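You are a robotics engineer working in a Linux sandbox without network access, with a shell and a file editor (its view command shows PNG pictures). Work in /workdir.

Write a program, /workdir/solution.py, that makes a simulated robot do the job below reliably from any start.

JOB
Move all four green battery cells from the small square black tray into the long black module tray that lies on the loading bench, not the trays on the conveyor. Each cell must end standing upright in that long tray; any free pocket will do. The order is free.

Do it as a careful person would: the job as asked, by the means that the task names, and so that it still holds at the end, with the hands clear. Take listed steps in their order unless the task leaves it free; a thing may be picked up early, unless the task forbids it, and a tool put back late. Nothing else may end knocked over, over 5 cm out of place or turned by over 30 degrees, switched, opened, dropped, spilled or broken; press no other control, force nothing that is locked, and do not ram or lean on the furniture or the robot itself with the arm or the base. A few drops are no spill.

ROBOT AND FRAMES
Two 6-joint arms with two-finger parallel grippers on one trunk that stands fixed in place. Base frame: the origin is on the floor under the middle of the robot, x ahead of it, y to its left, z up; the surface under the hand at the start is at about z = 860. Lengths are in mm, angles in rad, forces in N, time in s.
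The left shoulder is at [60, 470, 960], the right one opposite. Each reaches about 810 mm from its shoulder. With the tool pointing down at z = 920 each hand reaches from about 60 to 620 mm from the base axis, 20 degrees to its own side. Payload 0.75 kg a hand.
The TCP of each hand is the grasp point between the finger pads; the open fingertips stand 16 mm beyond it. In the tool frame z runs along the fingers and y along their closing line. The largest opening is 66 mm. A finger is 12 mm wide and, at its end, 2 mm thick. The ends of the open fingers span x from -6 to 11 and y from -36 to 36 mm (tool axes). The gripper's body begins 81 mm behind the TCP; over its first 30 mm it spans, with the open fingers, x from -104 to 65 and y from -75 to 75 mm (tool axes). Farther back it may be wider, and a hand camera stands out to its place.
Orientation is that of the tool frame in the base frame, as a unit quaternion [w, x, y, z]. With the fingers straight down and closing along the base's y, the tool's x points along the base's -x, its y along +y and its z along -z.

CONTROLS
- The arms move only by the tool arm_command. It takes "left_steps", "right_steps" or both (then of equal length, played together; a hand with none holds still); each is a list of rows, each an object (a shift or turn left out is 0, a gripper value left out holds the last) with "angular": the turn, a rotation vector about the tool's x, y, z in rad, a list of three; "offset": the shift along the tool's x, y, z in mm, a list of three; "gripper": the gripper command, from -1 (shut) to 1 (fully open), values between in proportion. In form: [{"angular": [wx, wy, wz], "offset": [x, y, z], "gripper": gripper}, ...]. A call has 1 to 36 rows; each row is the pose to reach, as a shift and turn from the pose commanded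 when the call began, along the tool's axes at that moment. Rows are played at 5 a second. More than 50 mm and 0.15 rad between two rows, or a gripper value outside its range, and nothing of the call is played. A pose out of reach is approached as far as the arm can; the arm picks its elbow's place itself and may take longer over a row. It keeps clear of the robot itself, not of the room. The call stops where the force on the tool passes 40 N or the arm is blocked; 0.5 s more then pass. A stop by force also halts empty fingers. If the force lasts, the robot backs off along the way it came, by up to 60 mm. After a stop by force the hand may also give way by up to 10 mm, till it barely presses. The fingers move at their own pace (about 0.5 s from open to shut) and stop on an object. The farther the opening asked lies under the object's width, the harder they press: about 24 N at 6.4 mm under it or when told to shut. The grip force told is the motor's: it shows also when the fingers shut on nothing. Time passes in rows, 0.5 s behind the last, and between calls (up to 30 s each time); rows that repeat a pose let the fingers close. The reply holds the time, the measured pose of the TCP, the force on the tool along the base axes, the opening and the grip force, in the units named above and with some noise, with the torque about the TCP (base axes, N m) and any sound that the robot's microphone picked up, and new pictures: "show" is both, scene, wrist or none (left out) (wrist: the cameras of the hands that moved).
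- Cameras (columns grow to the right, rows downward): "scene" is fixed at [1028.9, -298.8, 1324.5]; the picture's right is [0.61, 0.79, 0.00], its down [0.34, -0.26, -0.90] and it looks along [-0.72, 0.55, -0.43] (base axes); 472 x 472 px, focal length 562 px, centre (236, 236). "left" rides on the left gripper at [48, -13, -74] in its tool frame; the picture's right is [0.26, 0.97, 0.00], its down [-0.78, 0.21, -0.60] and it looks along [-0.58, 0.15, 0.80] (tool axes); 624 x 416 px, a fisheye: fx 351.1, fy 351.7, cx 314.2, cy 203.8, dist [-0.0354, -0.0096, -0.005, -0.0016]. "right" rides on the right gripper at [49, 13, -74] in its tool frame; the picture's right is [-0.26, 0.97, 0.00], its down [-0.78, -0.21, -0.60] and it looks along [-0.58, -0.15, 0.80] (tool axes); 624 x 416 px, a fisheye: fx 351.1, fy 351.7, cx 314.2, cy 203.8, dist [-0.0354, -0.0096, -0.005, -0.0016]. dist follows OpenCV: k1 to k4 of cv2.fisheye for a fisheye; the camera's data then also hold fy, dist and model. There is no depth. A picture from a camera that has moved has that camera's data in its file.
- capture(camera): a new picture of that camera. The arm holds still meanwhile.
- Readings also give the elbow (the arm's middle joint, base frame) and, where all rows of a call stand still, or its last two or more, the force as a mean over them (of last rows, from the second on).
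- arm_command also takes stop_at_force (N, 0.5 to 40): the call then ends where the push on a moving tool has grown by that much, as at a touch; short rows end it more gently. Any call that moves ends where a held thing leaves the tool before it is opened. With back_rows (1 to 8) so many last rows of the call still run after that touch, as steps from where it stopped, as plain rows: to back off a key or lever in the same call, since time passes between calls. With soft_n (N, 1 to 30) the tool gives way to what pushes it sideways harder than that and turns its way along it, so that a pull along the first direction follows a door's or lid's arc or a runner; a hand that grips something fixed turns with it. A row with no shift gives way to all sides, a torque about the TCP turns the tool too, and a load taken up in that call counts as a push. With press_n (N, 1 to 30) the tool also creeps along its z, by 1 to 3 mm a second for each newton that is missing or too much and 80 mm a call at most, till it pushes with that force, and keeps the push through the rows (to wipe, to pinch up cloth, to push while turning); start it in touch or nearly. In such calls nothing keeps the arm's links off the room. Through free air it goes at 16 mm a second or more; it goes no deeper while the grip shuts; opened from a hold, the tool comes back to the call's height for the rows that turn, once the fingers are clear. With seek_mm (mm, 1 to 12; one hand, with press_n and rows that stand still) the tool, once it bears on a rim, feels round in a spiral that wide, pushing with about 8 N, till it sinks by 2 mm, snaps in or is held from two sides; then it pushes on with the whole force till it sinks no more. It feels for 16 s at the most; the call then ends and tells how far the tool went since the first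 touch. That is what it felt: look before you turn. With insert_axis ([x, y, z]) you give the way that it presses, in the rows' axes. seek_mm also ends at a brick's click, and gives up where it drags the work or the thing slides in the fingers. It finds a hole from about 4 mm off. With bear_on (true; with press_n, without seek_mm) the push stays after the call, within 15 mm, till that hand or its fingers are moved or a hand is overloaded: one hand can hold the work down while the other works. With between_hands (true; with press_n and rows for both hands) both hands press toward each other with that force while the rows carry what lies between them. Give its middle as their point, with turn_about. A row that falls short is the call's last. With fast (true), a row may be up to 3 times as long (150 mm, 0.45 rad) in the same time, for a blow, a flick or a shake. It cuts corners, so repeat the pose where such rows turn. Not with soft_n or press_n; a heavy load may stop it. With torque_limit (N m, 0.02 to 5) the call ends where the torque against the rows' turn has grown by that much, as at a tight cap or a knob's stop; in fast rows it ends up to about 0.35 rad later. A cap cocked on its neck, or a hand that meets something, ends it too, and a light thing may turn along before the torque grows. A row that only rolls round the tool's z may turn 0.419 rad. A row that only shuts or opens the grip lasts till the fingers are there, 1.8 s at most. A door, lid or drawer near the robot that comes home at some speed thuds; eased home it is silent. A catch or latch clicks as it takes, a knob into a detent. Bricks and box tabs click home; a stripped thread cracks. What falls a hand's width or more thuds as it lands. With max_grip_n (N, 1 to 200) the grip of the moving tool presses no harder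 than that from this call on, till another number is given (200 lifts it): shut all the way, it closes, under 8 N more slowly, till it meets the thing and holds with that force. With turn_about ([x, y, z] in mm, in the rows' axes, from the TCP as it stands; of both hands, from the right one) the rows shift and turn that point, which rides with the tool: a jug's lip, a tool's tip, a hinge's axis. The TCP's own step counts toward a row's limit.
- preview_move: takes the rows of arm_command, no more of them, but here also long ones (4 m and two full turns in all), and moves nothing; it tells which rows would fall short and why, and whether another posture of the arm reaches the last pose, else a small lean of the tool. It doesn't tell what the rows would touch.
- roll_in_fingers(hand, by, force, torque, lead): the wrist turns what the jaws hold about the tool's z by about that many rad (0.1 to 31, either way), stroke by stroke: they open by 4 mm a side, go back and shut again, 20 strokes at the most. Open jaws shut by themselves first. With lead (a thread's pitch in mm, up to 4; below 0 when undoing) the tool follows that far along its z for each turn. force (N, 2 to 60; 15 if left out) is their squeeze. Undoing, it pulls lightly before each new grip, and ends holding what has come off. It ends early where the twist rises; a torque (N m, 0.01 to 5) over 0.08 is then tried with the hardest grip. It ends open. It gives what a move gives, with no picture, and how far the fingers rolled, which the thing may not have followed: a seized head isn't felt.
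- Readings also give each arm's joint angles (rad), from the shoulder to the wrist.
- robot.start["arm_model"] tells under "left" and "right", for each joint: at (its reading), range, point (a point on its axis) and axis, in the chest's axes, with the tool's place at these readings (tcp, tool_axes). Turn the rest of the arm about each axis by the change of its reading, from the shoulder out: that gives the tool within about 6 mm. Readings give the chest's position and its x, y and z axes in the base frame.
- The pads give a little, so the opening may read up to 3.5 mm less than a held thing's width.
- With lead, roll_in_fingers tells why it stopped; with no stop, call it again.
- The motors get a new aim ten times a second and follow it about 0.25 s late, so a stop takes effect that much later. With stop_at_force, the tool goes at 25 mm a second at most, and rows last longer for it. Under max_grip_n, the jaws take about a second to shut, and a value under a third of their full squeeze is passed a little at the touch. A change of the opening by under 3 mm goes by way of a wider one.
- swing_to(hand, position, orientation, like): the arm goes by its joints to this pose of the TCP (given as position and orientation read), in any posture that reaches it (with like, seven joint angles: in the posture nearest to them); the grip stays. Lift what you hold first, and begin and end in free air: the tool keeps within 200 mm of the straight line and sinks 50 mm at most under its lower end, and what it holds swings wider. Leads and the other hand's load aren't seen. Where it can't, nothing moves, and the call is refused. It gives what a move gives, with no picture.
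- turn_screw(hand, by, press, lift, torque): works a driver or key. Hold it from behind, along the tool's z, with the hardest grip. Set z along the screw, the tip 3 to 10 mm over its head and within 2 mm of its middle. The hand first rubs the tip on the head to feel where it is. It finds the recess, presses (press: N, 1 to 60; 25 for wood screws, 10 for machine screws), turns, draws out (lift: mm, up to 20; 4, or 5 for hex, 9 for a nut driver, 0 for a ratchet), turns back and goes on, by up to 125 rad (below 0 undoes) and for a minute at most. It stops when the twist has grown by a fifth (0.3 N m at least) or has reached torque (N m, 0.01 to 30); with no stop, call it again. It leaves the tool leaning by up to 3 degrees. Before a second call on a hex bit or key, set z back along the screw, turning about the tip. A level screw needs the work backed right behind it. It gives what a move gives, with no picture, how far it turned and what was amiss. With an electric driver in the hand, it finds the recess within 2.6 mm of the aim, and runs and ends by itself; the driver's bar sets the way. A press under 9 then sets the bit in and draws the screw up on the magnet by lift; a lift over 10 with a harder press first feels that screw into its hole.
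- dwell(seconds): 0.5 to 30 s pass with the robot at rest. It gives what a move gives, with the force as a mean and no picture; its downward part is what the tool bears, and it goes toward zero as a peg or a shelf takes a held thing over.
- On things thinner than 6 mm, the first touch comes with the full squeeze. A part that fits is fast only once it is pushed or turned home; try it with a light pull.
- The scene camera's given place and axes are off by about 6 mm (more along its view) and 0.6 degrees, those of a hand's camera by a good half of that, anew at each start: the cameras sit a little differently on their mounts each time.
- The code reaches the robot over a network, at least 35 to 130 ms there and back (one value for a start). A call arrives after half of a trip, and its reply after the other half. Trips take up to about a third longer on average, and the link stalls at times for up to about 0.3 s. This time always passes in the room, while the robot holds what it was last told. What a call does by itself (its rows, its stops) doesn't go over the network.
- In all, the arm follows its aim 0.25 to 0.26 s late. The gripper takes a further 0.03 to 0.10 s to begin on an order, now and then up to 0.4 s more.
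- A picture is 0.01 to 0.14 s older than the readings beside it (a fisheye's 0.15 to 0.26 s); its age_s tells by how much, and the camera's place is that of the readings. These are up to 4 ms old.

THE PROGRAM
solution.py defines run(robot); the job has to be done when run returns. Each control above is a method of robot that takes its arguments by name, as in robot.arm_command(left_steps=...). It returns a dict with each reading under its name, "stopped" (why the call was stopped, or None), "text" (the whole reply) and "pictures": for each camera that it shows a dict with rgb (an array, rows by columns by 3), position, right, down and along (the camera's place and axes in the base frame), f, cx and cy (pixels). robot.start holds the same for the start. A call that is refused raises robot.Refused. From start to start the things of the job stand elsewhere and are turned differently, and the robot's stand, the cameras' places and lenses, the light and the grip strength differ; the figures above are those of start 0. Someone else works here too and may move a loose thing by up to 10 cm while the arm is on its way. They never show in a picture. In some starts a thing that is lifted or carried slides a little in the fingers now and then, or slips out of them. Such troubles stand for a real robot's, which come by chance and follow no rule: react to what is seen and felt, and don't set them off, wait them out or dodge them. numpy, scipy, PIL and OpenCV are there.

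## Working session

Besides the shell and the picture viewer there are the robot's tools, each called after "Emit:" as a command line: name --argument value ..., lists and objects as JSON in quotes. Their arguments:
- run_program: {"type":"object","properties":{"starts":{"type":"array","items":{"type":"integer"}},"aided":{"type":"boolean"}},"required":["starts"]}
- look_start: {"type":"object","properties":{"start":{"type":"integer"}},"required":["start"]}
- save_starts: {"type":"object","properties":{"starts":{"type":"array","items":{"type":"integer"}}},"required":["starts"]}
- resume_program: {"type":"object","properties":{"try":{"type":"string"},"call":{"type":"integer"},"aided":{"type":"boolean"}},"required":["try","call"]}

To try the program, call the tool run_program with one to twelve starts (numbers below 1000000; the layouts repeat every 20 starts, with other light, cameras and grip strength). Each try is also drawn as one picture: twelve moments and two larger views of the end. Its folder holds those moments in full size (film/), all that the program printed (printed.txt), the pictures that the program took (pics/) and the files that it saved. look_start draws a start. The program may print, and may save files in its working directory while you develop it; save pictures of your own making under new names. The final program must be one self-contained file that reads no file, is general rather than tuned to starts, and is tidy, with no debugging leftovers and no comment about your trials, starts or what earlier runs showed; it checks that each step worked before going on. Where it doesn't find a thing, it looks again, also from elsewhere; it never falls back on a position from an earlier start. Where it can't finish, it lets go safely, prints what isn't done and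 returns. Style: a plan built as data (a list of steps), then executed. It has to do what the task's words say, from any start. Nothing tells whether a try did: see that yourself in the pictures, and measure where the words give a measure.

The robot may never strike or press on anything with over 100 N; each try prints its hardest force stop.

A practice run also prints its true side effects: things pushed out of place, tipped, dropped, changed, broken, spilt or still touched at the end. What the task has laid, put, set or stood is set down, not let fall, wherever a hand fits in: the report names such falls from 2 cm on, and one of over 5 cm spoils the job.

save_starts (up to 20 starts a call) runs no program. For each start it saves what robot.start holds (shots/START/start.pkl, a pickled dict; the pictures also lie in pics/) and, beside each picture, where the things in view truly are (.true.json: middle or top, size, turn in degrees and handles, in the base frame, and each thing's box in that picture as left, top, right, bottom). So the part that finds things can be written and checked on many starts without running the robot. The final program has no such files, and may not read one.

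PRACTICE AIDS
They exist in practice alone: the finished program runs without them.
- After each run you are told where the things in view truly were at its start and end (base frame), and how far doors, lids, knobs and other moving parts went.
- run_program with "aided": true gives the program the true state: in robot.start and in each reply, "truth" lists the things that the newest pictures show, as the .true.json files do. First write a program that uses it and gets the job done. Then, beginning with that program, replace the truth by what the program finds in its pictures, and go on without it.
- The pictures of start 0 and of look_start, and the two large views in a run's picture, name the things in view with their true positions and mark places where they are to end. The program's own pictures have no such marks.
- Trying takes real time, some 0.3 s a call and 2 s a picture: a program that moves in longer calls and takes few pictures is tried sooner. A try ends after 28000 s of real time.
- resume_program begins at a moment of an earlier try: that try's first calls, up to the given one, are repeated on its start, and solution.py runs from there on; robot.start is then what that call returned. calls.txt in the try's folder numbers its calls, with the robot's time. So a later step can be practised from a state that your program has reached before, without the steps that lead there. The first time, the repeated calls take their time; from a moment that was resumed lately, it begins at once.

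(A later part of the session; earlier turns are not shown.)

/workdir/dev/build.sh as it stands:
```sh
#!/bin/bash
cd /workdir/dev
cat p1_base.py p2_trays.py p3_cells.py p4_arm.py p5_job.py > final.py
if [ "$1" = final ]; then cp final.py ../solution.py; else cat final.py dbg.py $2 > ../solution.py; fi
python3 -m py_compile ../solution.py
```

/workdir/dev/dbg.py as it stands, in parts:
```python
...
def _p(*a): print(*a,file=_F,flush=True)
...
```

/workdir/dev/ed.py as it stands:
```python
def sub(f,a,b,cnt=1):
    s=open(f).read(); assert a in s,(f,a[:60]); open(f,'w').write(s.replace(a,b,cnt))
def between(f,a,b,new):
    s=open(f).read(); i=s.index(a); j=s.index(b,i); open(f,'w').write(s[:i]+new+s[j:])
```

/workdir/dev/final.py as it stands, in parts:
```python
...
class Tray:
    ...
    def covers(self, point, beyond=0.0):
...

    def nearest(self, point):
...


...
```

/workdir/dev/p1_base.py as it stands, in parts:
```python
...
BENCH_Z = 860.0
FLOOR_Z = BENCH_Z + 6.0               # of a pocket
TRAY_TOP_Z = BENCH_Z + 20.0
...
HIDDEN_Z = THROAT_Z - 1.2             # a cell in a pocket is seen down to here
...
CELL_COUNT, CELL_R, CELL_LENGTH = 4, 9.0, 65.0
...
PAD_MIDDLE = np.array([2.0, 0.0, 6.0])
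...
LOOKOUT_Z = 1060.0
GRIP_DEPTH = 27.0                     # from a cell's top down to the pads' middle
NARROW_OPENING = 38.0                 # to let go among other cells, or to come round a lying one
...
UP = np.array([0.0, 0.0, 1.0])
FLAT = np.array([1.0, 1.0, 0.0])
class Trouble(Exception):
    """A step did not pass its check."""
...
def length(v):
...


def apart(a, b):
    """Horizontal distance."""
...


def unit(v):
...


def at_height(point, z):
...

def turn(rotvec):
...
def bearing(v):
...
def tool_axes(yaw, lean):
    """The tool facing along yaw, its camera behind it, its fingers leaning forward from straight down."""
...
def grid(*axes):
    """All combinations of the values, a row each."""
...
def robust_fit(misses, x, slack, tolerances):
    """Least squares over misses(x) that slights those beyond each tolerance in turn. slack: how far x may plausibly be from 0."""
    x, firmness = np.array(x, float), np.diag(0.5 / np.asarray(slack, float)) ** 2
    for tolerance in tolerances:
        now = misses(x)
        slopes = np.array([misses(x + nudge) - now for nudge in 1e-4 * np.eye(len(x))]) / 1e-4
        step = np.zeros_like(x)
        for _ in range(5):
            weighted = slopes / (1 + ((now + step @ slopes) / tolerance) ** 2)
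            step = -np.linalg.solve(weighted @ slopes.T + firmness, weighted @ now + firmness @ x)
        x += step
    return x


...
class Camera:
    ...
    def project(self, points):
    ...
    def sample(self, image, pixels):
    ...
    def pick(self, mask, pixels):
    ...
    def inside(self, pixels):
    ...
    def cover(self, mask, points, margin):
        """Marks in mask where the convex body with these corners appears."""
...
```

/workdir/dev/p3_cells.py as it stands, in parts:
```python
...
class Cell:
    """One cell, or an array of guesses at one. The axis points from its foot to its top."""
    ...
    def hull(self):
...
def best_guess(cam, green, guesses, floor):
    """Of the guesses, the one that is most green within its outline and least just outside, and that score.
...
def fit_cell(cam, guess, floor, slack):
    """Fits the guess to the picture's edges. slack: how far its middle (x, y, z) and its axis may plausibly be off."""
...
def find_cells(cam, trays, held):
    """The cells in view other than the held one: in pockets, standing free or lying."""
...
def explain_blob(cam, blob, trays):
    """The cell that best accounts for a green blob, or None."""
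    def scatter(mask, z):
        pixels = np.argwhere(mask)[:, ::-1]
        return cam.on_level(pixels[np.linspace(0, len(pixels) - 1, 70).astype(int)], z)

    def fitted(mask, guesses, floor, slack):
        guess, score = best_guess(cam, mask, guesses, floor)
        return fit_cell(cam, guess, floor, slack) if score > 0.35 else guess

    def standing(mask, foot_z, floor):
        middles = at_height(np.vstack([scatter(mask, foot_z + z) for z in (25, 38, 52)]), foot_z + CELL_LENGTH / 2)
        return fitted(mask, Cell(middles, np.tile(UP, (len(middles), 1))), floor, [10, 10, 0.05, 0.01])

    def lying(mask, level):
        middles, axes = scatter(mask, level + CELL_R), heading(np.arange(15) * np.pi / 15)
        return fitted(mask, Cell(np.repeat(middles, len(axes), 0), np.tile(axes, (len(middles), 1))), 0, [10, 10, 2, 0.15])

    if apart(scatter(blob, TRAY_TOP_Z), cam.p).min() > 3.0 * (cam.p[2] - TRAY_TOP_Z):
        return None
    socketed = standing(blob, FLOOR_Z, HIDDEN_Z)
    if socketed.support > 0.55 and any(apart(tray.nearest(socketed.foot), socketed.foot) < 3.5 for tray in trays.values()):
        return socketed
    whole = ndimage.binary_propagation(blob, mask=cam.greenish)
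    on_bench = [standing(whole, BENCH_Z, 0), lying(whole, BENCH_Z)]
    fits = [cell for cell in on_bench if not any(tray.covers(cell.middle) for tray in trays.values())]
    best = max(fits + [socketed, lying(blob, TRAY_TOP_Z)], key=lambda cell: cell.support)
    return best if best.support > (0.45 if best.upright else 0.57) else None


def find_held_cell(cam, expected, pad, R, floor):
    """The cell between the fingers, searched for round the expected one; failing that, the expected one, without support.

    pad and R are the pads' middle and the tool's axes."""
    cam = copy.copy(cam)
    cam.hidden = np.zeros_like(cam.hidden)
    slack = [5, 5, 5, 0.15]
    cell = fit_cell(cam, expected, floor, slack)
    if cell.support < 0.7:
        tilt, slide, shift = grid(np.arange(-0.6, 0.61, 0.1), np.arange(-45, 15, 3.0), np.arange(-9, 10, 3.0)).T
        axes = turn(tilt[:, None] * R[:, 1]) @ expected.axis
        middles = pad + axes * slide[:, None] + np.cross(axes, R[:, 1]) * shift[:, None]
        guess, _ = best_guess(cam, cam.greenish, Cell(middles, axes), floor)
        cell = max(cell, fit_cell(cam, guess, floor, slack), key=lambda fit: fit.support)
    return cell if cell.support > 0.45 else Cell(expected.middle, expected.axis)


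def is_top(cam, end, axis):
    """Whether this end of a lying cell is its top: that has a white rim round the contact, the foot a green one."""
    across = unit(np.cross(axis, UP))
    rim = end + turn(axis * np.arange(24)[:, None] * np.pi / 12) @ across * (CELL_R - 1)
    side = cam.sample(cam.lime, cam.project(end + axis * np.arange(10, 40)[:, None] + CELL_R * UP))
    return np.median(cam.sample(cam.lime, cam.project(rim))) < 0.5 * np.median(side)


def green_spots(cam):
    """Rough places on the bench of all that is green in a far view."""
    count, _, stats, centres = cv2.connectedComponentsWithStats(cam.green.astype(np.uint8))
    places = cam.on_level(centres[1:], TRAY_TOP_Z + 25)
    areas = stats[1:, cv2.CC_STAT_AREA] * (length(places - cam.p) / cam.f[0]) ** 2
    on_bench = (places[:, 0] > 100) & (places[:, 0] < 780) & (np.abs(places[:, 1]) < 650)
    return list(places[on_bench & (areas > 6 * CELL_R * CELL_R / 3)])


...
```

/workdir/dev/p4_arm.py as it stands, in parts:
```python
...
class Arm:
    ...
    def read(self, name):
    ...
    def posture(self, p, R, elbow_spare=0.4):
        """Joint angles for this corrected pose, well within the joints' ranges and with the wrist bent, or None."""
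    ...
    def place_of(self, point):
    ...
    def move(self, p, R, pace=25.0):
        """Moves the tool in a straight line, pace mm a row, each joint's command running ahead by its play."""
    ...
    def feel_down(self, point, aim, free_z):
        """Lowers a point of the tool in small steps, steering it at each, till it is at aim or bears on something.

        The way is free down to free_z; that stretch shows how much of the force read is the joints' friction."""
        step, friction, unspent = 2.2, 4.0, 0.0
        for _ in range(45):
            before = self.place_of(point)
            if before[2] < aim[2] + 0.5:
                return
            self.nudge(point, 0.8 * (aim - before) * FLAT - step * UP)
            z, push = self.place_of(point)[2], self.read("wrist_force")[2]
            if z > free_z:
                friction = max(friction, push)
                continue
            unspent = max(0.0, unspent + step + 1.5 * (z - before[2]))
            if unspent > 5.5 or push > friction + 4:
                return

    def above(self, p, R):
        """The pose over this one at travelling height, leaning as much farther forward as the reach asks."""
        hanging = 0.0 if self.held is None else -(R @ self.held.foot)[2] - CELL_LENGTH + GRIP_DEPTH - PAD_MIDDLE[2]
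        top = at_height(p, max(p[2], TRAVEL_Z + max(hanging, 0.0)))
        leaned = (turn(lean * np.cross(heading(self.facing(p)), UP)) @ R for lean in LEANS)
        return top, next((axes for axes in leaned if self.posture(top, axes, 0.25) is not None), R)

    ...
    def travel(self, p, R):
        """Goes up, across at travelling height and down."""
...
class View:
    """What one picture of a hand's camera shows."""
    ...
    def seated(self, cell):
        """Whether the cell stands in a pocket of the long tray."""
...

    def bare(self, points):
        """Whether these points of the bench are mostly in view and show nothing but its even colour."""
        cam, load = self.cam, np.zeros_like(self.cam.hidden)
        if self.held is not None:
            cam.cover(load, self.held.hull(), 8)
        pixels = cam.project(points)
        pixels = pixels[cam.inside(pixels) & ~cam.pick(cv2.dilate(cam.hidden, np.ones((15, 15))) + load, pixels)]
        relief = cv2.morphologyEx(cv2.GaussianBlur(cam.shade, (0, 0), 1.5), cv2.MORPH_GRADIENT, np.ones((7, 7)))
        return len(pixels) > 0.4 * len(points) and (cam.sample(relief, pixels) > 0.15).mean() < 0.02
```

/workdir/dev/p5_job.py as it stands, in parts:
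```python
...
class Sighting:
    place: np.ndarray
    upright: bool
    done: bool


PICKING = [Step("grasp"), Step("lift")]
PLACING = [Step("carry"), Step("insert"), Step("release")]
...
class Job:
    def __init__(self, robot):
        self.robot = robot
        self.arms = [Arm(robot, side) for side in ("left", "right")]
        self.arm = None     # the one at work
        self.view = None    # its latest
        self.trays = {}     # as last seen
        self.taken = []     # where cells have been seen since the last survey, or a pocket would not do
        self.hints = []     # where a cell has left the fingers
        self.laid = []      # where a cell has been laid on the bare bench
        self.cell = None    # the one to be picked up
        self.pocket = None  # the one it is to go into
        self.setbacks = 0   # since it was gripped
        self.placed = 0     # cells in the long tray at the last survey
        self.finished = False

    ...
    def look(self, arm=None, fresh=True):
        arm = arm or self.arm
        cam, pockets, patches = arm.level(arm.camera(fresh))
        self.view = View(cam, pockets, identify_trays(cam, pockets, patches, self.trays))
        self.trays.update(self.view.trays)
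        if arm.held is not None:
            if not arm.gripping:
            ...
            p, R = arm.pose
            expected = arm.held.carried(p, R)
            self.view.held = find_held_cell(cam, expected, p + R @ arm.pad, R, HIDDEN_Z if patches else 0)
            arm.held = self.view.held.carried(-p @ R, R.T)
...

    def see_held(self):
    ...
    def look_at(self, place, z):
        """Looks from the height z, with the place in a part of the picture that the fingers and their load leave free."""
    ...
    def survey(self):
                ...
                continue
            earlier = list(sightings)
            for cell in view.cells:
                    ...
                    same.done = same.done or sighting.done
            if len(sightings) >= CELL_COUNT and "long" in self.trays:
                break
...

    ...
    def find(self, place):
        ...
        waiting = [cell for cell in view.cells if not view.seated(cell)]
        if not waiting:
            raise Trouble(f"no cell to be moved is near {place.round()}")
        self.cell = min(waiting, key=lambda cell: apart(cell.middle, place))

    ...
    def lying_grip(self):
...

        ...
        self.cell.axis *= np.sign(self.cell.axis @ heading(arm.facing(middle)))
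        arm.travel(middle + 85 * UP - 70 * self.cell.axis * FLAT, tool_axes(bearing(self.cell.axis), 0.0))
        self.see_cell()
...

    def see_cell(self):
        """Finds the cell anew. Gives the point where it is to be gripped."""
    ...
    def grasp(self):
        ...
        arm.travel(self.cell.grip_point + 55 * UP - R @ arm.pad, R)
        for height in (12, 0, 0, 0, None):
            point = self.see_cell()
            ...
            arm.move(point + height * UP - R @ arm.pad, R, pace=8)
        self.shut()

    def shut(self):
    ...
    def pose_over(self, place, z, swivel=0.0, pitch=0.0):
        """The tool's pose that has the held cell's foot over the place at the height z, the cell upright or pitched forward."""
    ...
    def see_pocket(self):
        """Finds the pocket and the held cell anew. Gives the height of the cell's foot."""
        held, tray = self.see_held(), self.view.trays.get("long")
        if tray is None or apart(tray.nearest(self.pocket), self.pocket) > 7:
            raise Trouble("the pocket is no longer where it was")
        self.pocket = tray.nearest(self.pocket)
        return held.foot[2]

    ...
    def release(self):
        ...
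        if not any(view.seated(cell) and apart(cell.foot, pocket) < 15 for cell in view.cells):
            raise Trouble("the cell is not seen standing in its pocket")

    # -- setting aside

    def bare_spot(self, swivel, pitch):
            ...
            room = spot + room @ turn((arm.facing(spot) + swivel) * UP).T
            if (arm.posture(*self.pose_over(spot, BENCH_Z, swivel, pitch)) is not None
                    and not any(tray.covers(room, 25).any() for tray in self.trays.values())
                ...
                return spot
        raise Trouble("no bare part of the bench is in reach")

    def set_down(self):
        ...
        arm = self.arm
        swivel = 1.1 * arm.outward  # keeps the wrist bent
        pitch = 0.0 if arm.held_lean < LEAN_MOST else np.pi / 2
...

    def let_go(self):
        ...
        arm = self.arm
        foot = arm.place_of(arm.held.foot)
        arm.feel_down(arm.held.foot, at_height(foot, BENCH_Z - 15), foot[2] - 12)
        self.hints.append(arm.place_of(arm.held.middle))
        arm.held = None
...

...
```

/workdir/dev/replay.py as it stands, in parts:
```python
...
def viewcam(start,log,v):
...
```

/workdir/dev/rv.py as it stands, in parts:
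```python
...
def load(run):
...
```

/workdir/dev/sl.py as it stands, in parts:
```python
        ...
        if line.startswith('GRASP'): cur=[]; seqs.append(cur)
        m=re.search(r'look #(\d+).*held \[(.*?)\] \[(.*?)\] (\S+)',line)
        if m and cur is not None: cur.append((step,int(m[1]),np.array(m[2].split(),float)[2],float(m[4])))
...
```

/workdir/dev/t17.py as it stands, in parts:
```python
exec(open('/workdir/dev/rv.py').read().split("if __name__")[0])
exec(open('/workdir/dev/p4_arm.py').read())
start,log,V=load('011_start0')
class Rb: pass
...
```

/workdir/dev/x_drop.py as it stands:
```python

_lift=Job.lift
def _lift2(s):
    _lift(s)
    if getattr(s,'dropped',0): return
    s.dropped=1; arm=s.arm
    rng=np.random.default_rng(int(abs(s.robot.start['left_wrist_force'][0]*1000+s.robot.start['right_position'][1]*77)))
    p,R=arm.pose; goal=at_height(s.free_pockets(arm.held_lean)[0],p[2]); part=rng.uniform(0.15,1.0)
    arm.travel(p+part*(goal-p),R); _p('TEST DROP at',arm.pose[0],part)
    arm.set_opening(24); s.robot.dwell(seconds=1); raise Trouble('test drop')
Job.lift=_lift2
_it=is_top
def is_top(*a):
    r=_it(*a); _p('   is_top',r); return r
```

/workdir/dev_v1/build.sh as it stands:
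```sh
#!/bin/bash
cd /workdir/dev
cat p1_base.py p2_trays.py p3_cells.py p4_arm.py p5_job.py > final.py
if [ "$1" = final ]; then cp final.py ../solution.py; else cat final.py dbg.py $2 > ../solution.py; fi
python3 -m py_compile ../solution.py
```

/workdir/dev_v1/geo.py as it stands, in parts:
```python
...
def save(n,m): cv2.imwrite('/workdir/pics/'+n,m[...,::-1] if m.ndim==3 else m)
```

View /workdir/pics/rv.png

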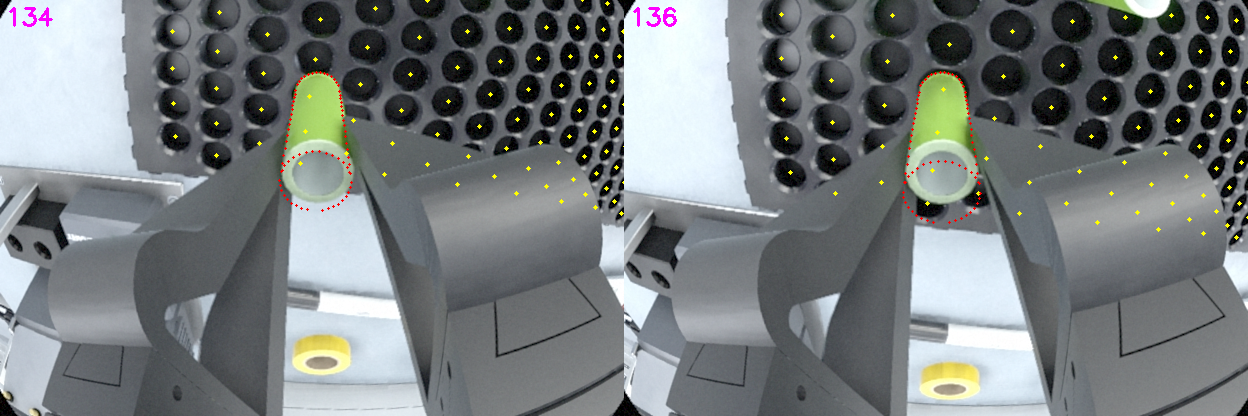

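```bash
cd /workdir/dev; export OMP_NUM_THREADS=1 OPENBLAS_NUM_THREADS=1; cat > t19.py <<'E'
import re,glob,sys,numpy as np
U=[];F=[]
for d in sorted(glob.glob('/workdir/runs/009*')+glob.glob('/workdir/runs/012*')):
    z0=None;u=0;mu=0;mf=-99;n0=None
    for line in list(open(d+'/trace.txt'))+['end']:
        m=re.match(r'\s+nudge #(\d+) \[(.*?)\] -> \[(.*?)\] Fz (\S+)',line)
        if m:
            z=float(m[3].split()[2]); f=float(m[4])
            if z>200: z=z-860-4
            if z0 is not None and z>3: u=max(0,u+2.2+1.5*(z-z0)); mu=max(mu,u); mf=max(mf,f); n0=m[1]
            z0=z
        else:
            if mf>-99: U.append((mu,mf,d[-11:],n0))
            m=re.match(r'\s+foot \[(.*?)\]',line)
            z0=float(m[1].split()[2]) if m else None; u=0;mu=0;mf=-99
print(len(U)); print(np.percentile([u[0] for u in U],[50,90,97]),np.percentile([u[1] for u in U],[50,90,97]))
for u in sorted(U)[-8:]: print(u)
for u in sorted(U,key=lambda u:u[1])[-8:]: print(u)
E
python3 t19.py
cat > t20.py <<'E'
exec(open('/workdir/dev/replay.py').read().split("def one")[0])
def one(d):
    start,log,V=load(d.split('/')[-1]); out=[]
    for v in V:
        if not v[7]: continue
        cam,rgb,trays,held=viewcam(start,log,v); p,R=v[4]; pad=p+R@(PAD_MIDDLE+v[5])
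        cam.hidden=cam.hidden*0; floor=HIDDEN_Z if trays else 0
        t=time.time(); base=fit_cell(cam,held,floor,[5,5,5,.15])
        new=find_held_cell(cam,held,pad,R,floor); t=time.time()-t
        out.append((length(new.foot-base.foot),d[-11:],v[0],round(base.support,2),round(new.support,2),((base.middle-pad)@R).round(1),((new.middle-pad)@R).round(1),t))
    return out
if __name__=='__main__':
    ds=[d for a in sys.argv[1:] for d in sorted(glob.glob('/workdir/runs/'+a+'*'))]
    R=sum(mp.Pool(2).map(one,ds,1),[])
    print(len(R),'time',np.mean([r[-1] for r in R]),'support',np.percentile([r[4] for r in R],[0,1,5,25,50]),'shift',np.percentile([r[0] for r in R],[50,90,97]))
    for r in sorted(R,key=lambda r:-r[0])[:25]: print('%.1f'%r[0],*r[1:-1])
E
python3 - <<'E'
from ed import *
between('p3_cells.py',"    slack = [5, 5, 5, 0.15]\n","def is_top",'''    slack = [5, 5, 5, 0.15]
    cell = fit_cell(cam, expected, floor, slack)
    if cell.support < 0.8:
        tilt, slide, shift = grid(np.arange(-0.6, 0.61, 0.1), np.arange(-45, 15, 3.0), np.arange(-9, 10, 3.0)).T
        axes = turn(tilt[:, None] * R[:, 1]) @ expected.axis
        middles = pad + axes * slide[:, None] + np.cross(axes, R[:, 1]) * shift[:, None]
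        guesses = [best_guess(cam, cam.greenish, Cell(middles, axes), floor)[0]]
        guesses += [Cell(pad + slide * expected.axis, expected.axis) for slide in np.arange(-38, 12, 6.0)]
        other = max((fit_cell(cam, guess, floor, slack) for guess in guesses), key=lambda fit: fit.support)
        if other.support > cell.support + 0.03:
            cell = other
    return cell if cell.support > 0.45 else Cell(expected.middle, expected.axis)


''')
E
time python3 t20.py 008 009 012
```

```text
72
[1.225 4.505 7.514] [ 5.5    7.09  11.558]
(4.55, 0.5, '009_start20', '44')
(5.000000000000001, 4.2, '009_start16', '85')
(5.550000000000002, 3.4, '009_start18', '190')
(5.550000000000002, 4.1, '009_start21', '161')
(5.6, 3.2, '009_start16', '40')
(7.8, 3.4, '/012_start1', '87')
(8.55, 3.3, '009_start16', '123')
(36.050000000000004, 24.6, '/012_start4', '157')
(0.2499999999999991, 7.1, '009_start22', '157')
(0.10000000000000231, 7.4, '/012_start3', '101')
(1.7499999999998979, 7.5, '/012_start4', '431')
(1.899999999999932, 7.8, '/012_start3', '421')
(1.149999999999932, 8.6, '/012_start2', '235')
(4.100000000000103, 12.0, '/012_start2', '284')
(1.5999999999998638, 16.5, '/012_start4', '188')
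(36.050000000000004, 24.6, '/012_start4', '157')
1282 time 0.08740776898150511 support [0.64 0.7  0.73 0.78 0.81] shift [0. 0. 0.]
18.8 /012_start4 176 0.5 0.64 [ 14.1   1.5 -29.2] [  7.4  -0.2 -11.6]
9.5 /012_start4 179 0.65 0.73 [ 3.3  1.2 -1.3] [  6.8   1.7 -10.1]
6.8 /008_start6 142 0.61 0.67 [ 1.1 -0.6 14.8] [2.5 0.1 7.9]
6.8 /008_start6 144 0.62 0.69 [ 1.2 -0.3 14.1] [2.5 0.4 7.4]
5.2 /012_start4 131 0.65 0.78 [ 0.9  0.4 16.4] [ 0.4  0.2 21.5]
4.0 /012_start0 208 0.73 0.76 [7.2 0.2 2.5] [3.7 0.3 4.2]
3.9 /008_start9 229 0.59 0.77 [7.6 1.6 3.8] [5.  0.2 8.9]
3.7 /012_start4 215 0.67 0.77 [-0.9 -0.1 13.8] [-0.9 -0.1 17.4]
3.6 /012_start4 136 0.68 0.79 [-0.2 -0.1 19.1] [-0.1 -0.  22.5]
3.4 /012_start4 212 0.71 0.79 [-1.5 -0.4 12.1] [-1.4 -0.3 15.4]
3.2 /012_start2 133 0.69 0.81 [-0.9 -0.2  8.7] [-1.  -0.2 11.7]
2.9 /012_start4 128 0.66 0.75 [-0.  -0.2 15.9] [ 0.4  0.1 18.7]
2.8 /012_start2 135 0.7 0.82 [-1.4 -0.2  8.7] [-1.3 -0.4 11.3]
2.8 /012_start2 130 0.68 0.78 [-1.4 -0.4  9.3] [-1.3 -0.5 11.9]
2.7 009_start18 83 0.71 0.74 [-1.1 -0.6  4.9] [ 0.5 -0.1  4.2]
2.6 /012_start2 128 0.69 0.79 [-1.7 -0.6  9.4] [-1.5 -0.8 11.9]
1.5 008_start15 60 0.72 0.76 [-0.7  0.5 13.5] [ 0.   0.1 13.1]
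0.9 /012_start4 218 0.63 0.8 [-2.  -0.5 19.3] [-0.9  0.  20.2]
0.7 /008_start7 186 0.77 0.82 [ 3.4 -0.2  9.5] [ 3.  -0.  10.3]
0.3 009_start16 73 0.75 0.79 [-0.2  0.1  5. ] [-0.   0.1  4.7]
0.1 /012_start4 134 0.62 0.78 [-1.7 -1.  23.1] [-0.3 -0.3 23.1]
0.1 /012_start2 110 0.78 0.82 [ 0.5 -0.1  4.4] [ 0.6 -0.1  4.4]
0.1 /008_start8 146 0.76 0.8 [2.9 0.5 9.2] [2.9 0.5 9.1]
0.1 /008_start9 210 0.69 0.73 [3.9 0.3 9.1] [4.  0.3 9.1]
0.0 009_start25 105 0.74 0.78 [-1.2  0.2  4.3] [-1.2  0.1  4.3]
real	1m13.820s
user	2m20.215s
sys	0m4.227s
```

```bash
cd /workdir/dev; export OMP_NUM_THREADS=1 OPENBLAS_NUM_THREADS=1; cat > t21.py <<'E'
exec(open('/workdir/dev/replay.py').read().split("def one")[0])
import re
ims=[]
L=[('011_start0',79),('011_start3',77)]
for d in [d for a in sys.argv[1:] for d in sorted(glob.glob('/workdir/runs/'+a+'*'))]:
    n=None
    for line in open(d+'/trace.txt'):
        m=re.search(r'look #(\d+)',line)
        if m: n=int(m[1])
        if 'is_top' in line: L.append((d.split('/')[-1],n))
for run,n in L:
    start,log,V=load(run); v=[v for v in V if v[0]==n][0]
    cam,rgb,trays,held=viewcam(start,log,v)
    cs=[c for c in find_cells(cam,trays,held) if not c.upright]
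    if not cs: print(run,n,'none'); continue
    c=cs[0]; c.axis*=np.sign(c.axis@(c.middle-cam.p))
    a=unit(np.cross(c.axis,UP)); b=np.cross(a,c.axis)
    g=grid(np.linspace(14,-14,140),np.linspace(-14,14,140))
    px=cam.project(c.foot+g[:,:1]*b+g[:,1:]*a).reshape(140,140,2).astype(np.float32)
    im=cv2.remap(rgb,px,None,cv2.INTER_LINEAR); cv2.circle(im,(70,70),45,(255,0,0),1)
    r=is_top(cam,c.foot,c.axis)
    im=cv2.resize(im,(210,210)); cv2.putText(im,'%s:%d %s'%(run[1:3]+run[9:],n,r),(2,15),0,0.5,(255,0,255),1); ims.append(im)
while len(ims)%6: ims.append(ims[0]*0)
save('rv.png',np.vstack([np.hstack(ims[i:i+6]) for i in range(0,len(ims),6)]))
E
python3 t21.py 012
```

```text
(no output)
```

View /workdir/pics/rv.png

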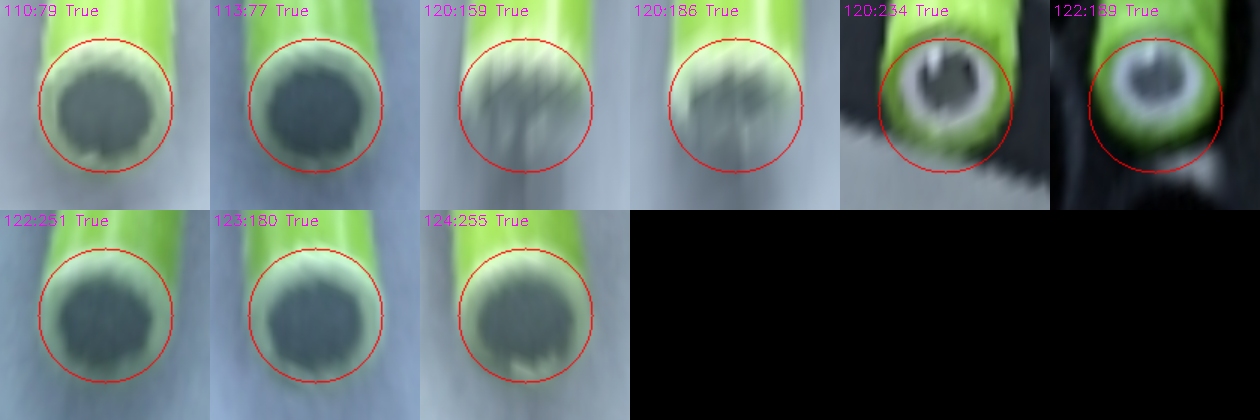

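```bash
cd /workdir/dev; export OMP_NUM_THREADS=1 OPENBLAS_NUM_THREADS=1; python3 - <<'E'
from ed import *
sub('p1_base.py',"GRIP_DEPTH = 27.0 ","GRIP_DEPTH = 30.0 ")
between('p3_cells.py','def is_top(','def green_spots','''def is_top(cam, end, axis):
    """Whether this end of a lying cell is its top: that has a pale rim round the contact, the foot a green one."""
    angles = np.concatenate([np.linspace(-0.5, 0.4, 8) + side for side in (0, np.pi)]) * np.repeat([1, 1], 8)
    across = unit(np.cross(axis, UP))
    rim = end + (CELL_R - 1.5) * (np.cos(angles)[:, None] * across + np.sin(angles)[:, None] * np.cross(across, axis))
    return cam.pick(cam.green, cam.project(rim)).mean() < 0.4


''')
between('p3_cells.py','    angles = np.concatenate([np.linspace(-0.5, 0.4','def green_spots','''    across = unit(np.cross(axis, UP))
    flanks = end + grid([-CELL_R + 1.5, CELL_R - 1.5], np.linspace(-3, 3, 7)) @ [across, np.cross(across, axis)]
    return cam.pick(cam.green, cam.project(flanks)).mean() < 0.4


''')
between('p3_cells.py','    def standing(mask, foot_z, floor):','    def lying(','''    def standing(mask, foot_z, floor, slack):
        middles = at_height(np.vstack([scatter(mask, foot_z + z) for z in (25, 38, 52)]), foot_z + CELL_LENGTH / 2)
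        return fitted(mask, Cell(middles, np.tile(UP, (len(middles), 1))), floor, [10, 10, *slack])

''')
between('p3_cells.py','    socketed = standing(blob','def find_held_cell','''    socketed = standing(blob, FLOOR_Z, HIDDEN_Z, (0.05, 0.01))
    if socketed.support > 0.55 and any(apart(tray.nearest(socketed.foot), socketed.foot) < 3.5 for tray in trays.values()):
        return socketed
    whole = ndimage.binary_propagation(blob, mask=cam.greenish)
    fits = [socketed]
    for level in (BENCH_Z, TRAY_TOP_Z):
        for cell in (standing(whole, level, 0, (0.2, 0.03)), lying(whole, level)):
            if level == TRAY_TOP_Z or not any(tray.covers(cell.middle) for tray in trays.values()):
                fits.append(cell)
    best = max(fits, key=lambda cell: cell.support + 0.05 * (cell is socketed))
    return best if best.support > (0.45 if best is socketed else 0.57) else None


''')
between('p4_arm.py','''            if z > free_z:
                friction''','''    def above(''','''            if z <= free_z:
                unspent = max(0.0, unspent + step + 1.5 * (z - before[2]))
            elif z < before[2] - 1:
                friction = max(friction, push)
            if unspent > 5.5 or push > friction + 4:
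                return

''')
sub('p4_arm.py',"The way is free down to free_z; that stretch shows","Down to free_z the way should be free; that stretch shows")
s=open('p4_arm.py').read(); s=s[:s.index('    def bare(self, points):')]+'''    def evenness(self, points):
        """For each point of the bench: 1 where only its even colour shows, -1 where something else does, 0 out of view."""
        cam, load = self.cam, np.zeros_like(self.cam.hidden)
        if self.held is not None:
            cam.cover(load, self.held.hull(), 8)
        pixels = cam.project(points)
        seen = cam.inside(pixels) & ~cam.pick(cv2.dilate(cam.hidden, np.ones((15, 15))) + load, pixels)
        relief = cv2.morphologyEx(cv2.GaussianBlur(cam.shade, (0, 0), 1.5), cv2.MORPH_GRADIENT, np.ones((7, 7)))
        return seen * np.where(cam.sample(relief, pixels) < 0.15, 1, -1)


'''; open('p4_arm.py','w').write(s)
sub('p5_job.py',"HIDDEN_Z if patches else 0)","0 if self.pocket is None else HIDDEN_Z)")
sub('p5_job.py',"""        if not waiting:
            raise Trouble(f"no cell to be moved""","""        if not waiting:
            self.hints.append(place)
            raise Trouble(f"no cell to be moved""")
sub('p5_job.py',"self.hints = []     # where a cell has left the fingers","self.hints = []     # where a cell has left the fingers, or wants a second look")
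sub('p5_job.py',"arm.travel(middle + 85 * UP - 70 * self.cell.axis * FLAT, tool_axes(bearing(self.cell.axis), 0.0))","arm.travel(middle + 85 * UP - 75 * self.cell.axis * FLAT, tool_axes(bearing(self.cell.axis), 0.35))")
between('p5_job.py','''        for height in (12, 0, 0, 0, None):''','''        self.shut()''','''        tolerance = np.array([1.5, 1.5, 4.0] if self.cell.upright else [5.0, 2.5, 2.0])  # ahead, aside, up
        for height in (12, 0, 0, 0, None):
            point = self.see_cell()
            miss = (arm.place_of(arm.pad) - point) @ turn(bearing(-R[:, 0]) * UP)
            if (np.abs(miss) < tolerance * (2 if height is None else 1)).all():
                break
            if height is None:
                raise Trouble("the fingers do not settle round the cell")
            arm.move(point + height * UP - R @ arm.pad, R, pace=8)
''')
between('p5_job.py','''        held, tray = self.see_held(), self.view.trays.get("long")''','''        self.pocket = tray.nearest''','''        held = self.see_held()
        tray = self.trays["long"]
        matching = cKDTree(tray.pockets).query(self.view.pockets)[0] < 4
        if matching.sum() < 6 or apart(tray.nearest(self.pocket), self.pocket) > 7:
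            raise Trouble("the pocket is no longer where it was")
''')
sub('p5_job.py','''            raise Trouble("the cell is not seen standing in its pocket")
''','''            raise Trouble("the cell is not seen standing in its pocket")
        self.placed += 1
''')
sub('p5_job.py',"# cells in the long tray at the last survey","# cells seen standing in the long tray")
between('p5_job.py','''            if (arm.posture(*self.pose_over(spot, BENCH_Z, swivel, pitch))''','''        raise Trouble("no bare part''','''            if (arm.posture(*self.pose_over(spot, BENCH_Z, swivel, pitch)) is None
                    or any(tray.covers(room, 25).any() for tray in self.trays.values())):
                continue
            evenness = np.array([self.look_at(half.mean(0), LOOKOUT_Z).evenness(room) for half in np.array_split(room, 2)])
            if (evenness > 0).any(0).mean() > 0.5 and (evenness < 0).any(0).mean() < 0.02:
                return spot
''')
sub('p5_job.py',"swivel = 1.1 * arm.outward","swivel = 1.4 * arm.outward")
between('p5_job.py','''        foot = arm.place_of(arm.held.foot)
        arm.feel_down(''','''        self.hints.append(arm.place_of(arm.held.middle))''','''        for _ in range(5):
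            foot = arm.place_of(arm.held.foot)
            arm.feel_down(arm.held.foot, at_height(foot, BENCH_Z - 15), foot[2] - 12)
            if arm.place_of(arm.held.foot)[2] > foot[2] - 2:
                break
''')
s=open('x_drop.py').read()+'''
_ev=View.evenness
def _ev2(s,p):
    r=_ev(s,p); _p('   even',(r>0).mean(),(r<0).mean()); return r
View.evenness=_ev2
'''
open('x_drop.py','w').write(s)
E
python3 t21.py 012; python3 replay.py 008 009 012 | grep -v "89[89].\] 1.00" | cut -c1-90 | grep -v "86[6-9].\] \|87[0-9].\] " | head -70
```

```text
seated 1767 other 295
008_start10 #6 [378. 224. 913.] 1.00/0.68 d165 ['long', 'square']
008_start11 #4 [239.  68. 912.] 1.00/0.65 d36 ['long', 'square']
008_start11 #6 [239.  68. 912.] 1.00/0.74 d36 ['long', 'square']
008_start11 #188 [359.  67. 913.] 1.00/0.77 d157 ['long']
008_start11 #261 [466. 193. 912.] 1.00/0.67 d49 ['long']
008_start12 #111 [402.  58. 893.] 1.00/0.68 d171 ['long']
008_start12 #136 [511. -48. 913.] 1.00/0.70 d264 ['long']
008_start14 #14 [355. -27. 913.] 1.00/0.76 d184 ['long', 'square']
008_start14 #122 [358. 102. 913.] 1.00/0.77 d152 ['long']
008_start14 #158 [474. -46. 912.] 1.00/0.68 d181 ['long']
008_start15 #41 [273. 138. 912.] 1.00/0.70 d146 ['long', 'square']
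008_start15 #77 [517. 327. 912.] 1.00/0.67 d158 ['square', 'long']
008_start17 #8 [319.   8. 913.] 1.00/0.75 d198 ['long', 'square']
008_start17 #60 [443. 188. 913.] 1.00/0.74 d288 ['square', 'long']
008_start17 #73 [457. 174. 913.] 1.00/0.71 d138 ['long', 'square']
/008_start6 #11 [234. -26. 912.] 1.00/0.71 d197 ['long', 'square']
/008_start6 #169 [473. 141. 913.] 1.00/0.73 d216 ['long']
/008_start7 #151 [572. 301. 913.] 1.00/0.67 d139 ['long']
/008_start7 #214 [591. 157. 913.] 1.00/0.71 d168 ['long']
/008_start9 #6 [ 278. -188.  912.] 1.00/0.72 d33 ['long', 'square']
/008_start9 #239 [ 581. -151.  912.] 1.00/0.68 d74 ['long']
009_start10 #6 [378. 224. 913.] 1.00/0.69 d165 ['long', 'square']
009_start11 #4 [239.  68. 912.] 1.00/0.71 d36 ['long', 'square']
009_start11 #8 [239.  68. 912.] 1.00/0.74 d37 ['long', 'square']
009_start18 #48 [ 507. -249.  912.] 1.00/0.70 d80 ['long']
009_start18 #104 [ 500. -252.  912.] 1.00/0.83 d398 ['long']
009_start18 #104 [416.  15. 893.] 1.00/0.67 d173 ['long']
009_start19 #203 [469. 206. 912.] 1.00/0.64 d45 ['long']
009_start20 #24 [371.  61. 912.] 1.00/0.73 d196 ['long']
009_start21 #10 [244.  -2. 889.] 0.04/0.65 d235 ['long', 'square']
009_start21 #28 [346. -28. 912.] 1.00/0.82 d205 ['long']
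009_start21 #28 [ 368. -132.  892.] 1.00/0.67 d172 ['long']
009_start21 #67 [361. -21. 913.] 1.00/0.81 d222 ['long']
009_start22 #24 [357. 141. 913.] 1.00/0.76 d143 ['long', 'square']
009_start23 #82 [359. -46. 912.] 1.00/0.64 d188 ['long', 'square']
009_start24 #61 [ 443. -309.  913.] 1.00/0.73 d272 ['long', 'square']
009_start25 #8 [351.  90. 912.] 1.00/0.74 d198 ['long', 'square']
/009_start9 #6 [ 279. -188.  912.] 1.00/0.71 d33 ['long', 'square']
/012_start0 #6 [258.  45. 913.] 1.00/0.74 d147 ['long', 'square']
/012_start0 #36 [420. 268. 887.] 0.02/0.71 d168 ['long', 'square']
/012_start0 #36 [266. 168. 912.] 1.00/0.66 d38 ['long', 'square']
/012_start0 #38 [413. 269. 888.] 0.26/0.78 d214 ['square', 'long']
/012_start0 #41 [413. 269. 886.] 0.25/0.67 d212 ['long', 'square']
/012_start0 #52 [417. 269. 886.] 0.13/0.70 d199 ['long']
/012_start0 #76 [424. 271. 887.] 0.13/0.67 d42 ['long', 'square']
/012_start0 #178 [426. 272. 885.] 0.42/0.88 d53 ['long', 'square']
/012_start0 #180 [424. 271. 889.] -0.05/0.71 d30 ['long', 'square']
/012_start0 #183 [425. 271. 880.] 0.20/0.91 d90 ['long', 'square']
/012_start0 #203 [497. 187. 912.] 0.99/0.67 d115 []
/012_start0 #222 [239. 540. 913.] 1.00/0.65 d23 []
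/012_start1 #29 [ 322. -160.  913.] 1.00/0.79 d100 ['long', 'square']
/012_start1 #31 [ 323. -159.  913.] 1.00/0.81 d50 ['long', 'square']
/012_start1 #34 [ 322. -160.  913.] 1.00/0.76 d90 ['long', 'square']
/012_start1 #104 [ 322. -161.  913.] 1.00/0.79 d106 ['long', 'square']
/012_start1 #106 [ 323. -160.  913.] 1.00/0.74 d74 ['long', 'square']
/012_start1 #110 [ 323. -159.  913.] 1.00/0.86 d89 ['long', 'square']
/012_start1 #113 [ 322. -160.  913.] 1.00/0.79 d87 ['long', 'square']
/012_start1 #117 [ 322. -160.  913.] 1.00/0.81 d103 ['long', 'square']
/012_start1 #119 [ 322. -159.  913.] 1.00/0.72 d74 ['long', 'square']
/012_start1 #121 [ 323. -159.  913.] 1.00/0.85 d112 ['long', 'square']
/012_start1 #123 [ 323. -159.  913.] 1.00/0.84 d84 ['long', 'square']
/012_start1 #126 [ 322. -161.  913.] 1.00/0.76 d86 ['long', 'square']
/012_start1 #130 [ 322. -160.  913.] 1.00/0.81 d102 ['long', 'square']
/012_start1 #132 [ 323. -160.  913.] 1.00/0.78 d73 ['long', 'square']
/012_start1 #134 [ 323. -158.  913.] 1.00/0.87 d112 ['long', 'square']
/012_start1 #137 [ 322. -161.  913.] 1.00/0.76 d53 ['long', 'square']
/012_start1 #149 [ 322. -160.  913.] 1.00/0.75 d104 ['long', 'square']
/012_start1 #151 [ 323. -159.  913.] 1.00/0.78 d75 ['long', 'square']
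/012_start1 #153 [ 323. -159.  913.] 1.00/0.87 d115 ['long', 'square']
```

View /workdir/pics/rv.png

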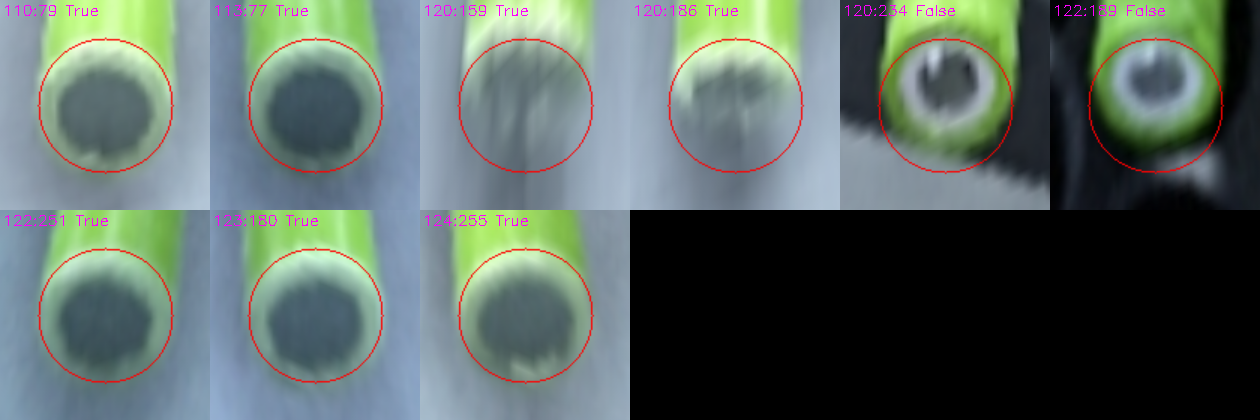

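```bash
cd /workdir/dev; export OMP_NUM_THREADS=1 OPENBLAS_NUM_THREADS=1; python3 t15.py 008_start11:6 008_start14:14 009_start25:8 009_start19:203 008_start6:169 008_start12:136
```

```text
(no output)
```

View /workdir/pics/rv.png

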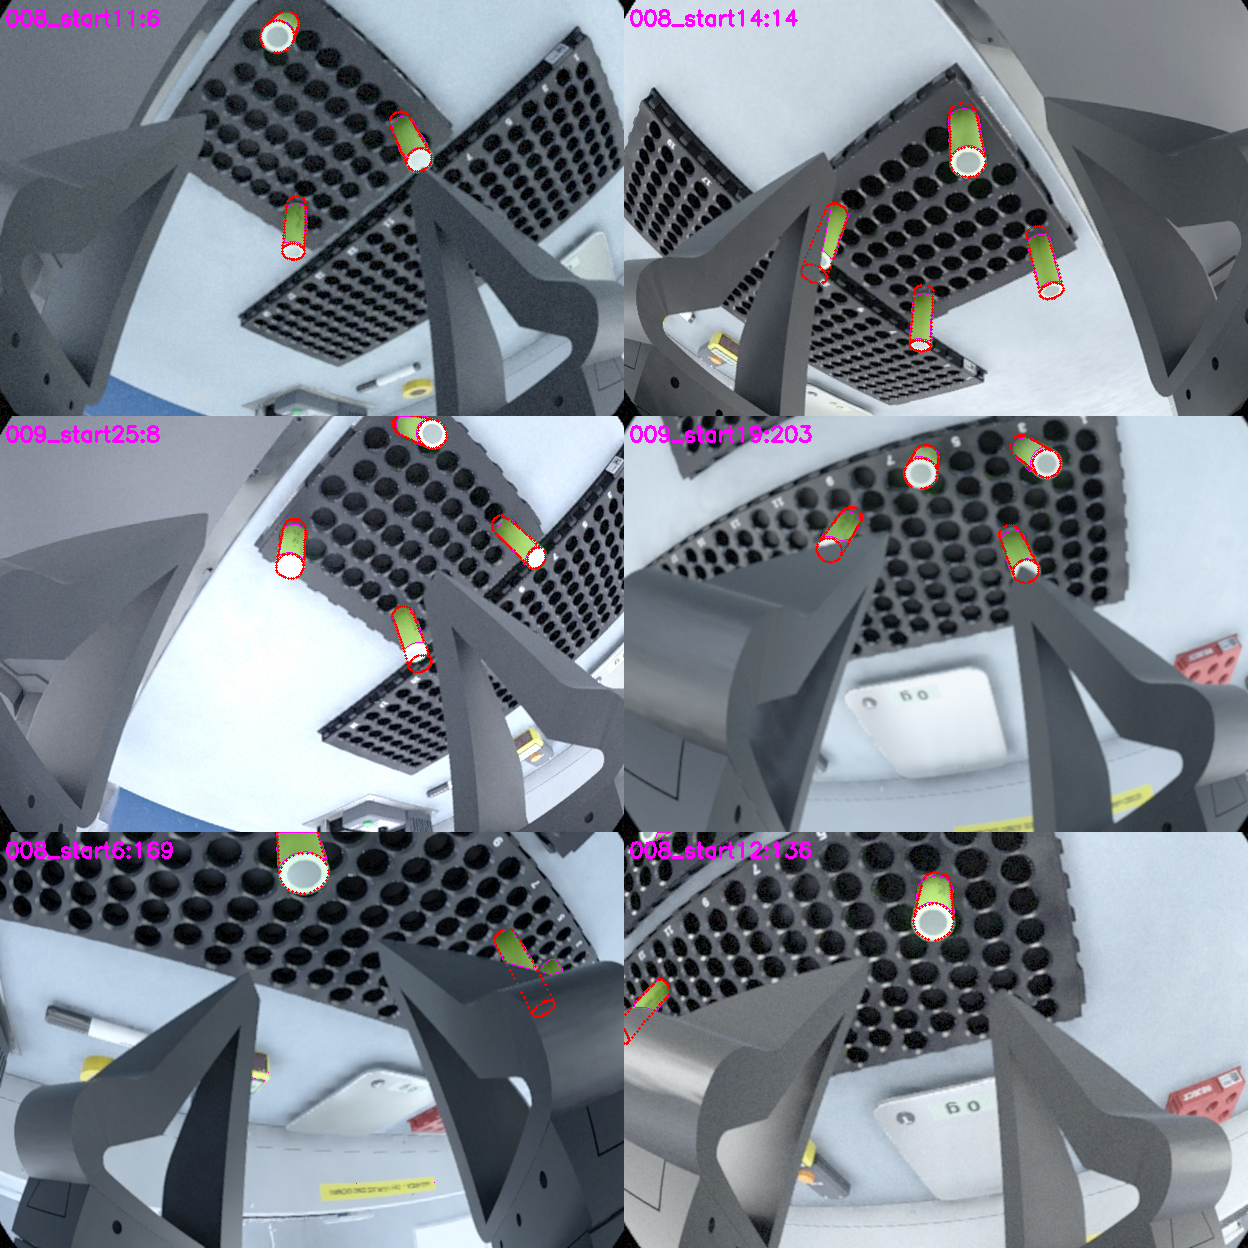

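```bash
cd /workdir/dev; export OMP_NUM_THREADS=1 OPENBLAS_NUM_THREADS=1; python3 - <<'E'
from ed import *
between('p3_cells.py','    def standing(mask, foot_z, floor, slack):','    def lying(','''    def standing(mask, level, places=None):
        if places is None:
            places = np.vstack([scatter(mask, level + z) for z in (25, 38, 52)])
        guesses = Cell(at_height(places, level + CELL_LENGTH / 2), np.tile(UP, (len(places), 1)))
        if level == FLOOR_Z:
            return fitted(mask, guesses, HIDDEN_Z, [10, 10, 0.05, 0.01])
        return fitted(mask, guesses, 0, [10, 10, 0.2, 0.03])

''')
between('p3_cells.py','    socketed = standing(blob','def find_held_cell','''    for tray in trays.values():
        cell = standing(blob, FLOOR_Z, tray.pockets)
        if cell.support > 0.55 and apart(tray.nearest(cell.foot), cell.foot) < 3.5:
            return cell
    whole, socketed = ndimage.binary_propagation(blob, mask=cam.greenish), standing(blob, FLOOR_Z)
    on_bench = [cell for cell in (standing(whole, BENCH_Z), lying(whole, BENCH_Z))
                if not any(tray.covers(cell.middle) for tray in trays.values())]
    best = max([socketed, standing(whole, TRAY_TOP_Z), lying(whole, TRAY_TOP_Z)] + on_bench,
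               key=lambda cell: cell.support + 0.05 * (cell is socketed))
    return best if best.support > (0.45 if best is socketed else 0.57) else None


''')
E
python3 replay.py 008 009 012 | grep -v "89[89].\] 1.00" | cut -c1-90 | grep -v "86[6-9].\] \|87[0-9].\] " | grep -v "012_start[015]" | head -70;  python3 replay.py 012_start1 012_start5 | grep -v "91[23].\] " | head -30
```

```text
seated 1885 other 263
008_start11 #188 [359.  67. 913.] 1.00/0.77 d157 ['long']
008_start12 #111 [402.  58. 893.] 1.00/0.68 d171 ['long']
008_start14 #122 [358. 102. 913.] 1.00/0.77 d152 ['long']
008_start15 #77 [517. 327. 912.] 1.00/0.67 d158 ['square', 'long']
/008_start7 #151 [572. 301. 913.] 1.00/0.67 d139 ['long']
009_start18 #48 [ 507. -249.  912.] 1.00/0.70 d80 ['long']
009_start18 #104 [ 500. -252.  912.] 1.00/0.83 d398 ['long']
009_start18 #104 [416.  15. 893.] 1.00/0.67 d173 ['long']
009_start19 #203 [469. 206. 912.] 1.00/0.64 d45 ['long']
009_start20 #24 [371.  61. 912.] 1.00/0.73 d196 ['long']
009_start21 #28 [346. -28. 912.] 1.00/0.82 d205 ['long']
009_start21 #28 [ 368. -132.  892.] 1.00/0.67 d172 ['long']
009_start21 #67 [361. -21. 913.] 1.00/0.81 d222 ['long']
/012_start2 #32 [489. 388. 894.] 0.17/0.74 d138 ['long', 'square']
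/012_start2 #34 [488. 391. 889.] 0.03/0.80 d335 ['long', 'square']
/012_start2 #48 [486. 392. 890.] 0.02/0.76 d307 ['long']
/012_start2 #50 [494. 386. 893.] -0.10/0.89 d60 ['long']
/012_start2 #72 [491. 387. 894.] -0.07/0.80 d108 ['long']
/012_start2 #75 [488. 389. 889.] 0.00/0.76 d274 ['long', 'square']
/012_start2 #88 [492. 384. 894.] -0.01/0.88 d118 ['long']
/012_start2 #114 [488. 385. 894.] 0.07/0.76 d150 ['long']
/012_start2 #183 [494. 387. 894.] -0.03/0.88 d39 ['long']
/012_start2 #186 [493. 388. 894.] -0.06/0.83 d96 ['long']
/012_start2 #290 [328. 449. 893.] 1.00/0.88 d111 ['square', 'long']
/012_start2 #295 [327. 449. 893.] 1.00/0.88 d90 ['square', 'long']
/012_start3 #24 [ 368. -158.  893.] 1.00/0.68 d172 ['long']
/012_start3 #90 [364. -42. 913.] 1.00/0.82 d219 ['long']
/012_start4 #74 [ 377. -277.  889.] 0.11/0.58 d150 ['long', 'square']
/012_start4 #194 [ 319. -476.  893.] 1.00/0.88 d107 ['long', 'square']
/012_start4 #199 [ 318. -473.  893.] 1.00/0.87 d88 []
/012_start4 #212 [ 387. -298.  883.] -0.09/0.64 d200 []
seated 321 other 112
/012_start1 #22 [361. -12. 898.] 1.00/0.77 d229 ['long']
/012_start1 #160 [ 320. -167.  898.] 1.00/0.84 d344 ['long', 'square']
/012_start1 #247 [ 321. -167.  899.] 1.00/0.85 d343 ['long', 'square']
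/012_start1 #281 [ 320. -167.  898.] 1.00/0.85 d344 ['long', 'square']
/012_start1 #319 [ 320. -167.  898.] 1.00/0.85 d343 ['long', 'square']
/012_start1 #351 [ 320. -168.  898.] 1.00/0.84 d342 ['long', 'square']
/012_start1 #370 [ 320. -168.  899.] 1.00/0.85 d346 ['long', 'square']
/012_start1 #395 [ 320. -167.  899.] 1.00/0.85 d348 ['long', 'square']
/012_start1 #420 [ 321. -167.  899.] 1.00/0.85 d345 ['long', 'square']
/012_start5 #35 [380. 238. 898.] 1.00/0.74 d152 ['long', 'square']
/012_start5 #53 [381. 240. 898.] 1.00/0.82 d219 ['square', 'long']
/012_start5 #91 [354.  91. 898.] 1.00/0.76 d209 ['long']
/012_start5 #168 [380. 239. 898.] 1.00/0.86 d150 ['long', 'square']
/012_start5 #183 [380. 240. 898.] 1.00/0.82 d153 ['long', 'square']
/012_start5 #198 [380. 240. 898.] 1.00/0.85 d151 ['long', 'square']
```

```bash
cd /workdir/dev; export OMP_NUM_THREADS=1 OPENBLAS_NUM_THREADS=1; python3 - <<'E'
from ed import *
sub('p5_job.py',"""    done: bool

""","""    done: bool
    distance: float  # from the camera

""")
between('p5_job.py',"            earlier = list(sightings)","            if len(sightings) >= CELL_COUNT","""            earlier = set(range(len(sightings)))
            for cell in view.cells:
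                sighting = Sighting(cell.middle, cell.upright, view.seated(cell), apart(cell.middle, view.cam.p))
                same = min(earlier, key=lambda i: apart(sightings[i].place, cell.middle), default=None)
                if same is None or apart(sightings[same].place, cell.middle) > 35:
                    sightings.append(sighting)
                else:
                    earlier.remove(same)
                    sightings[same] = min(sightings[same], sighting, key=lambda other: other.distance)
""")
E
./build.sh dbg x_drop.py
```

```text
(no output)
```

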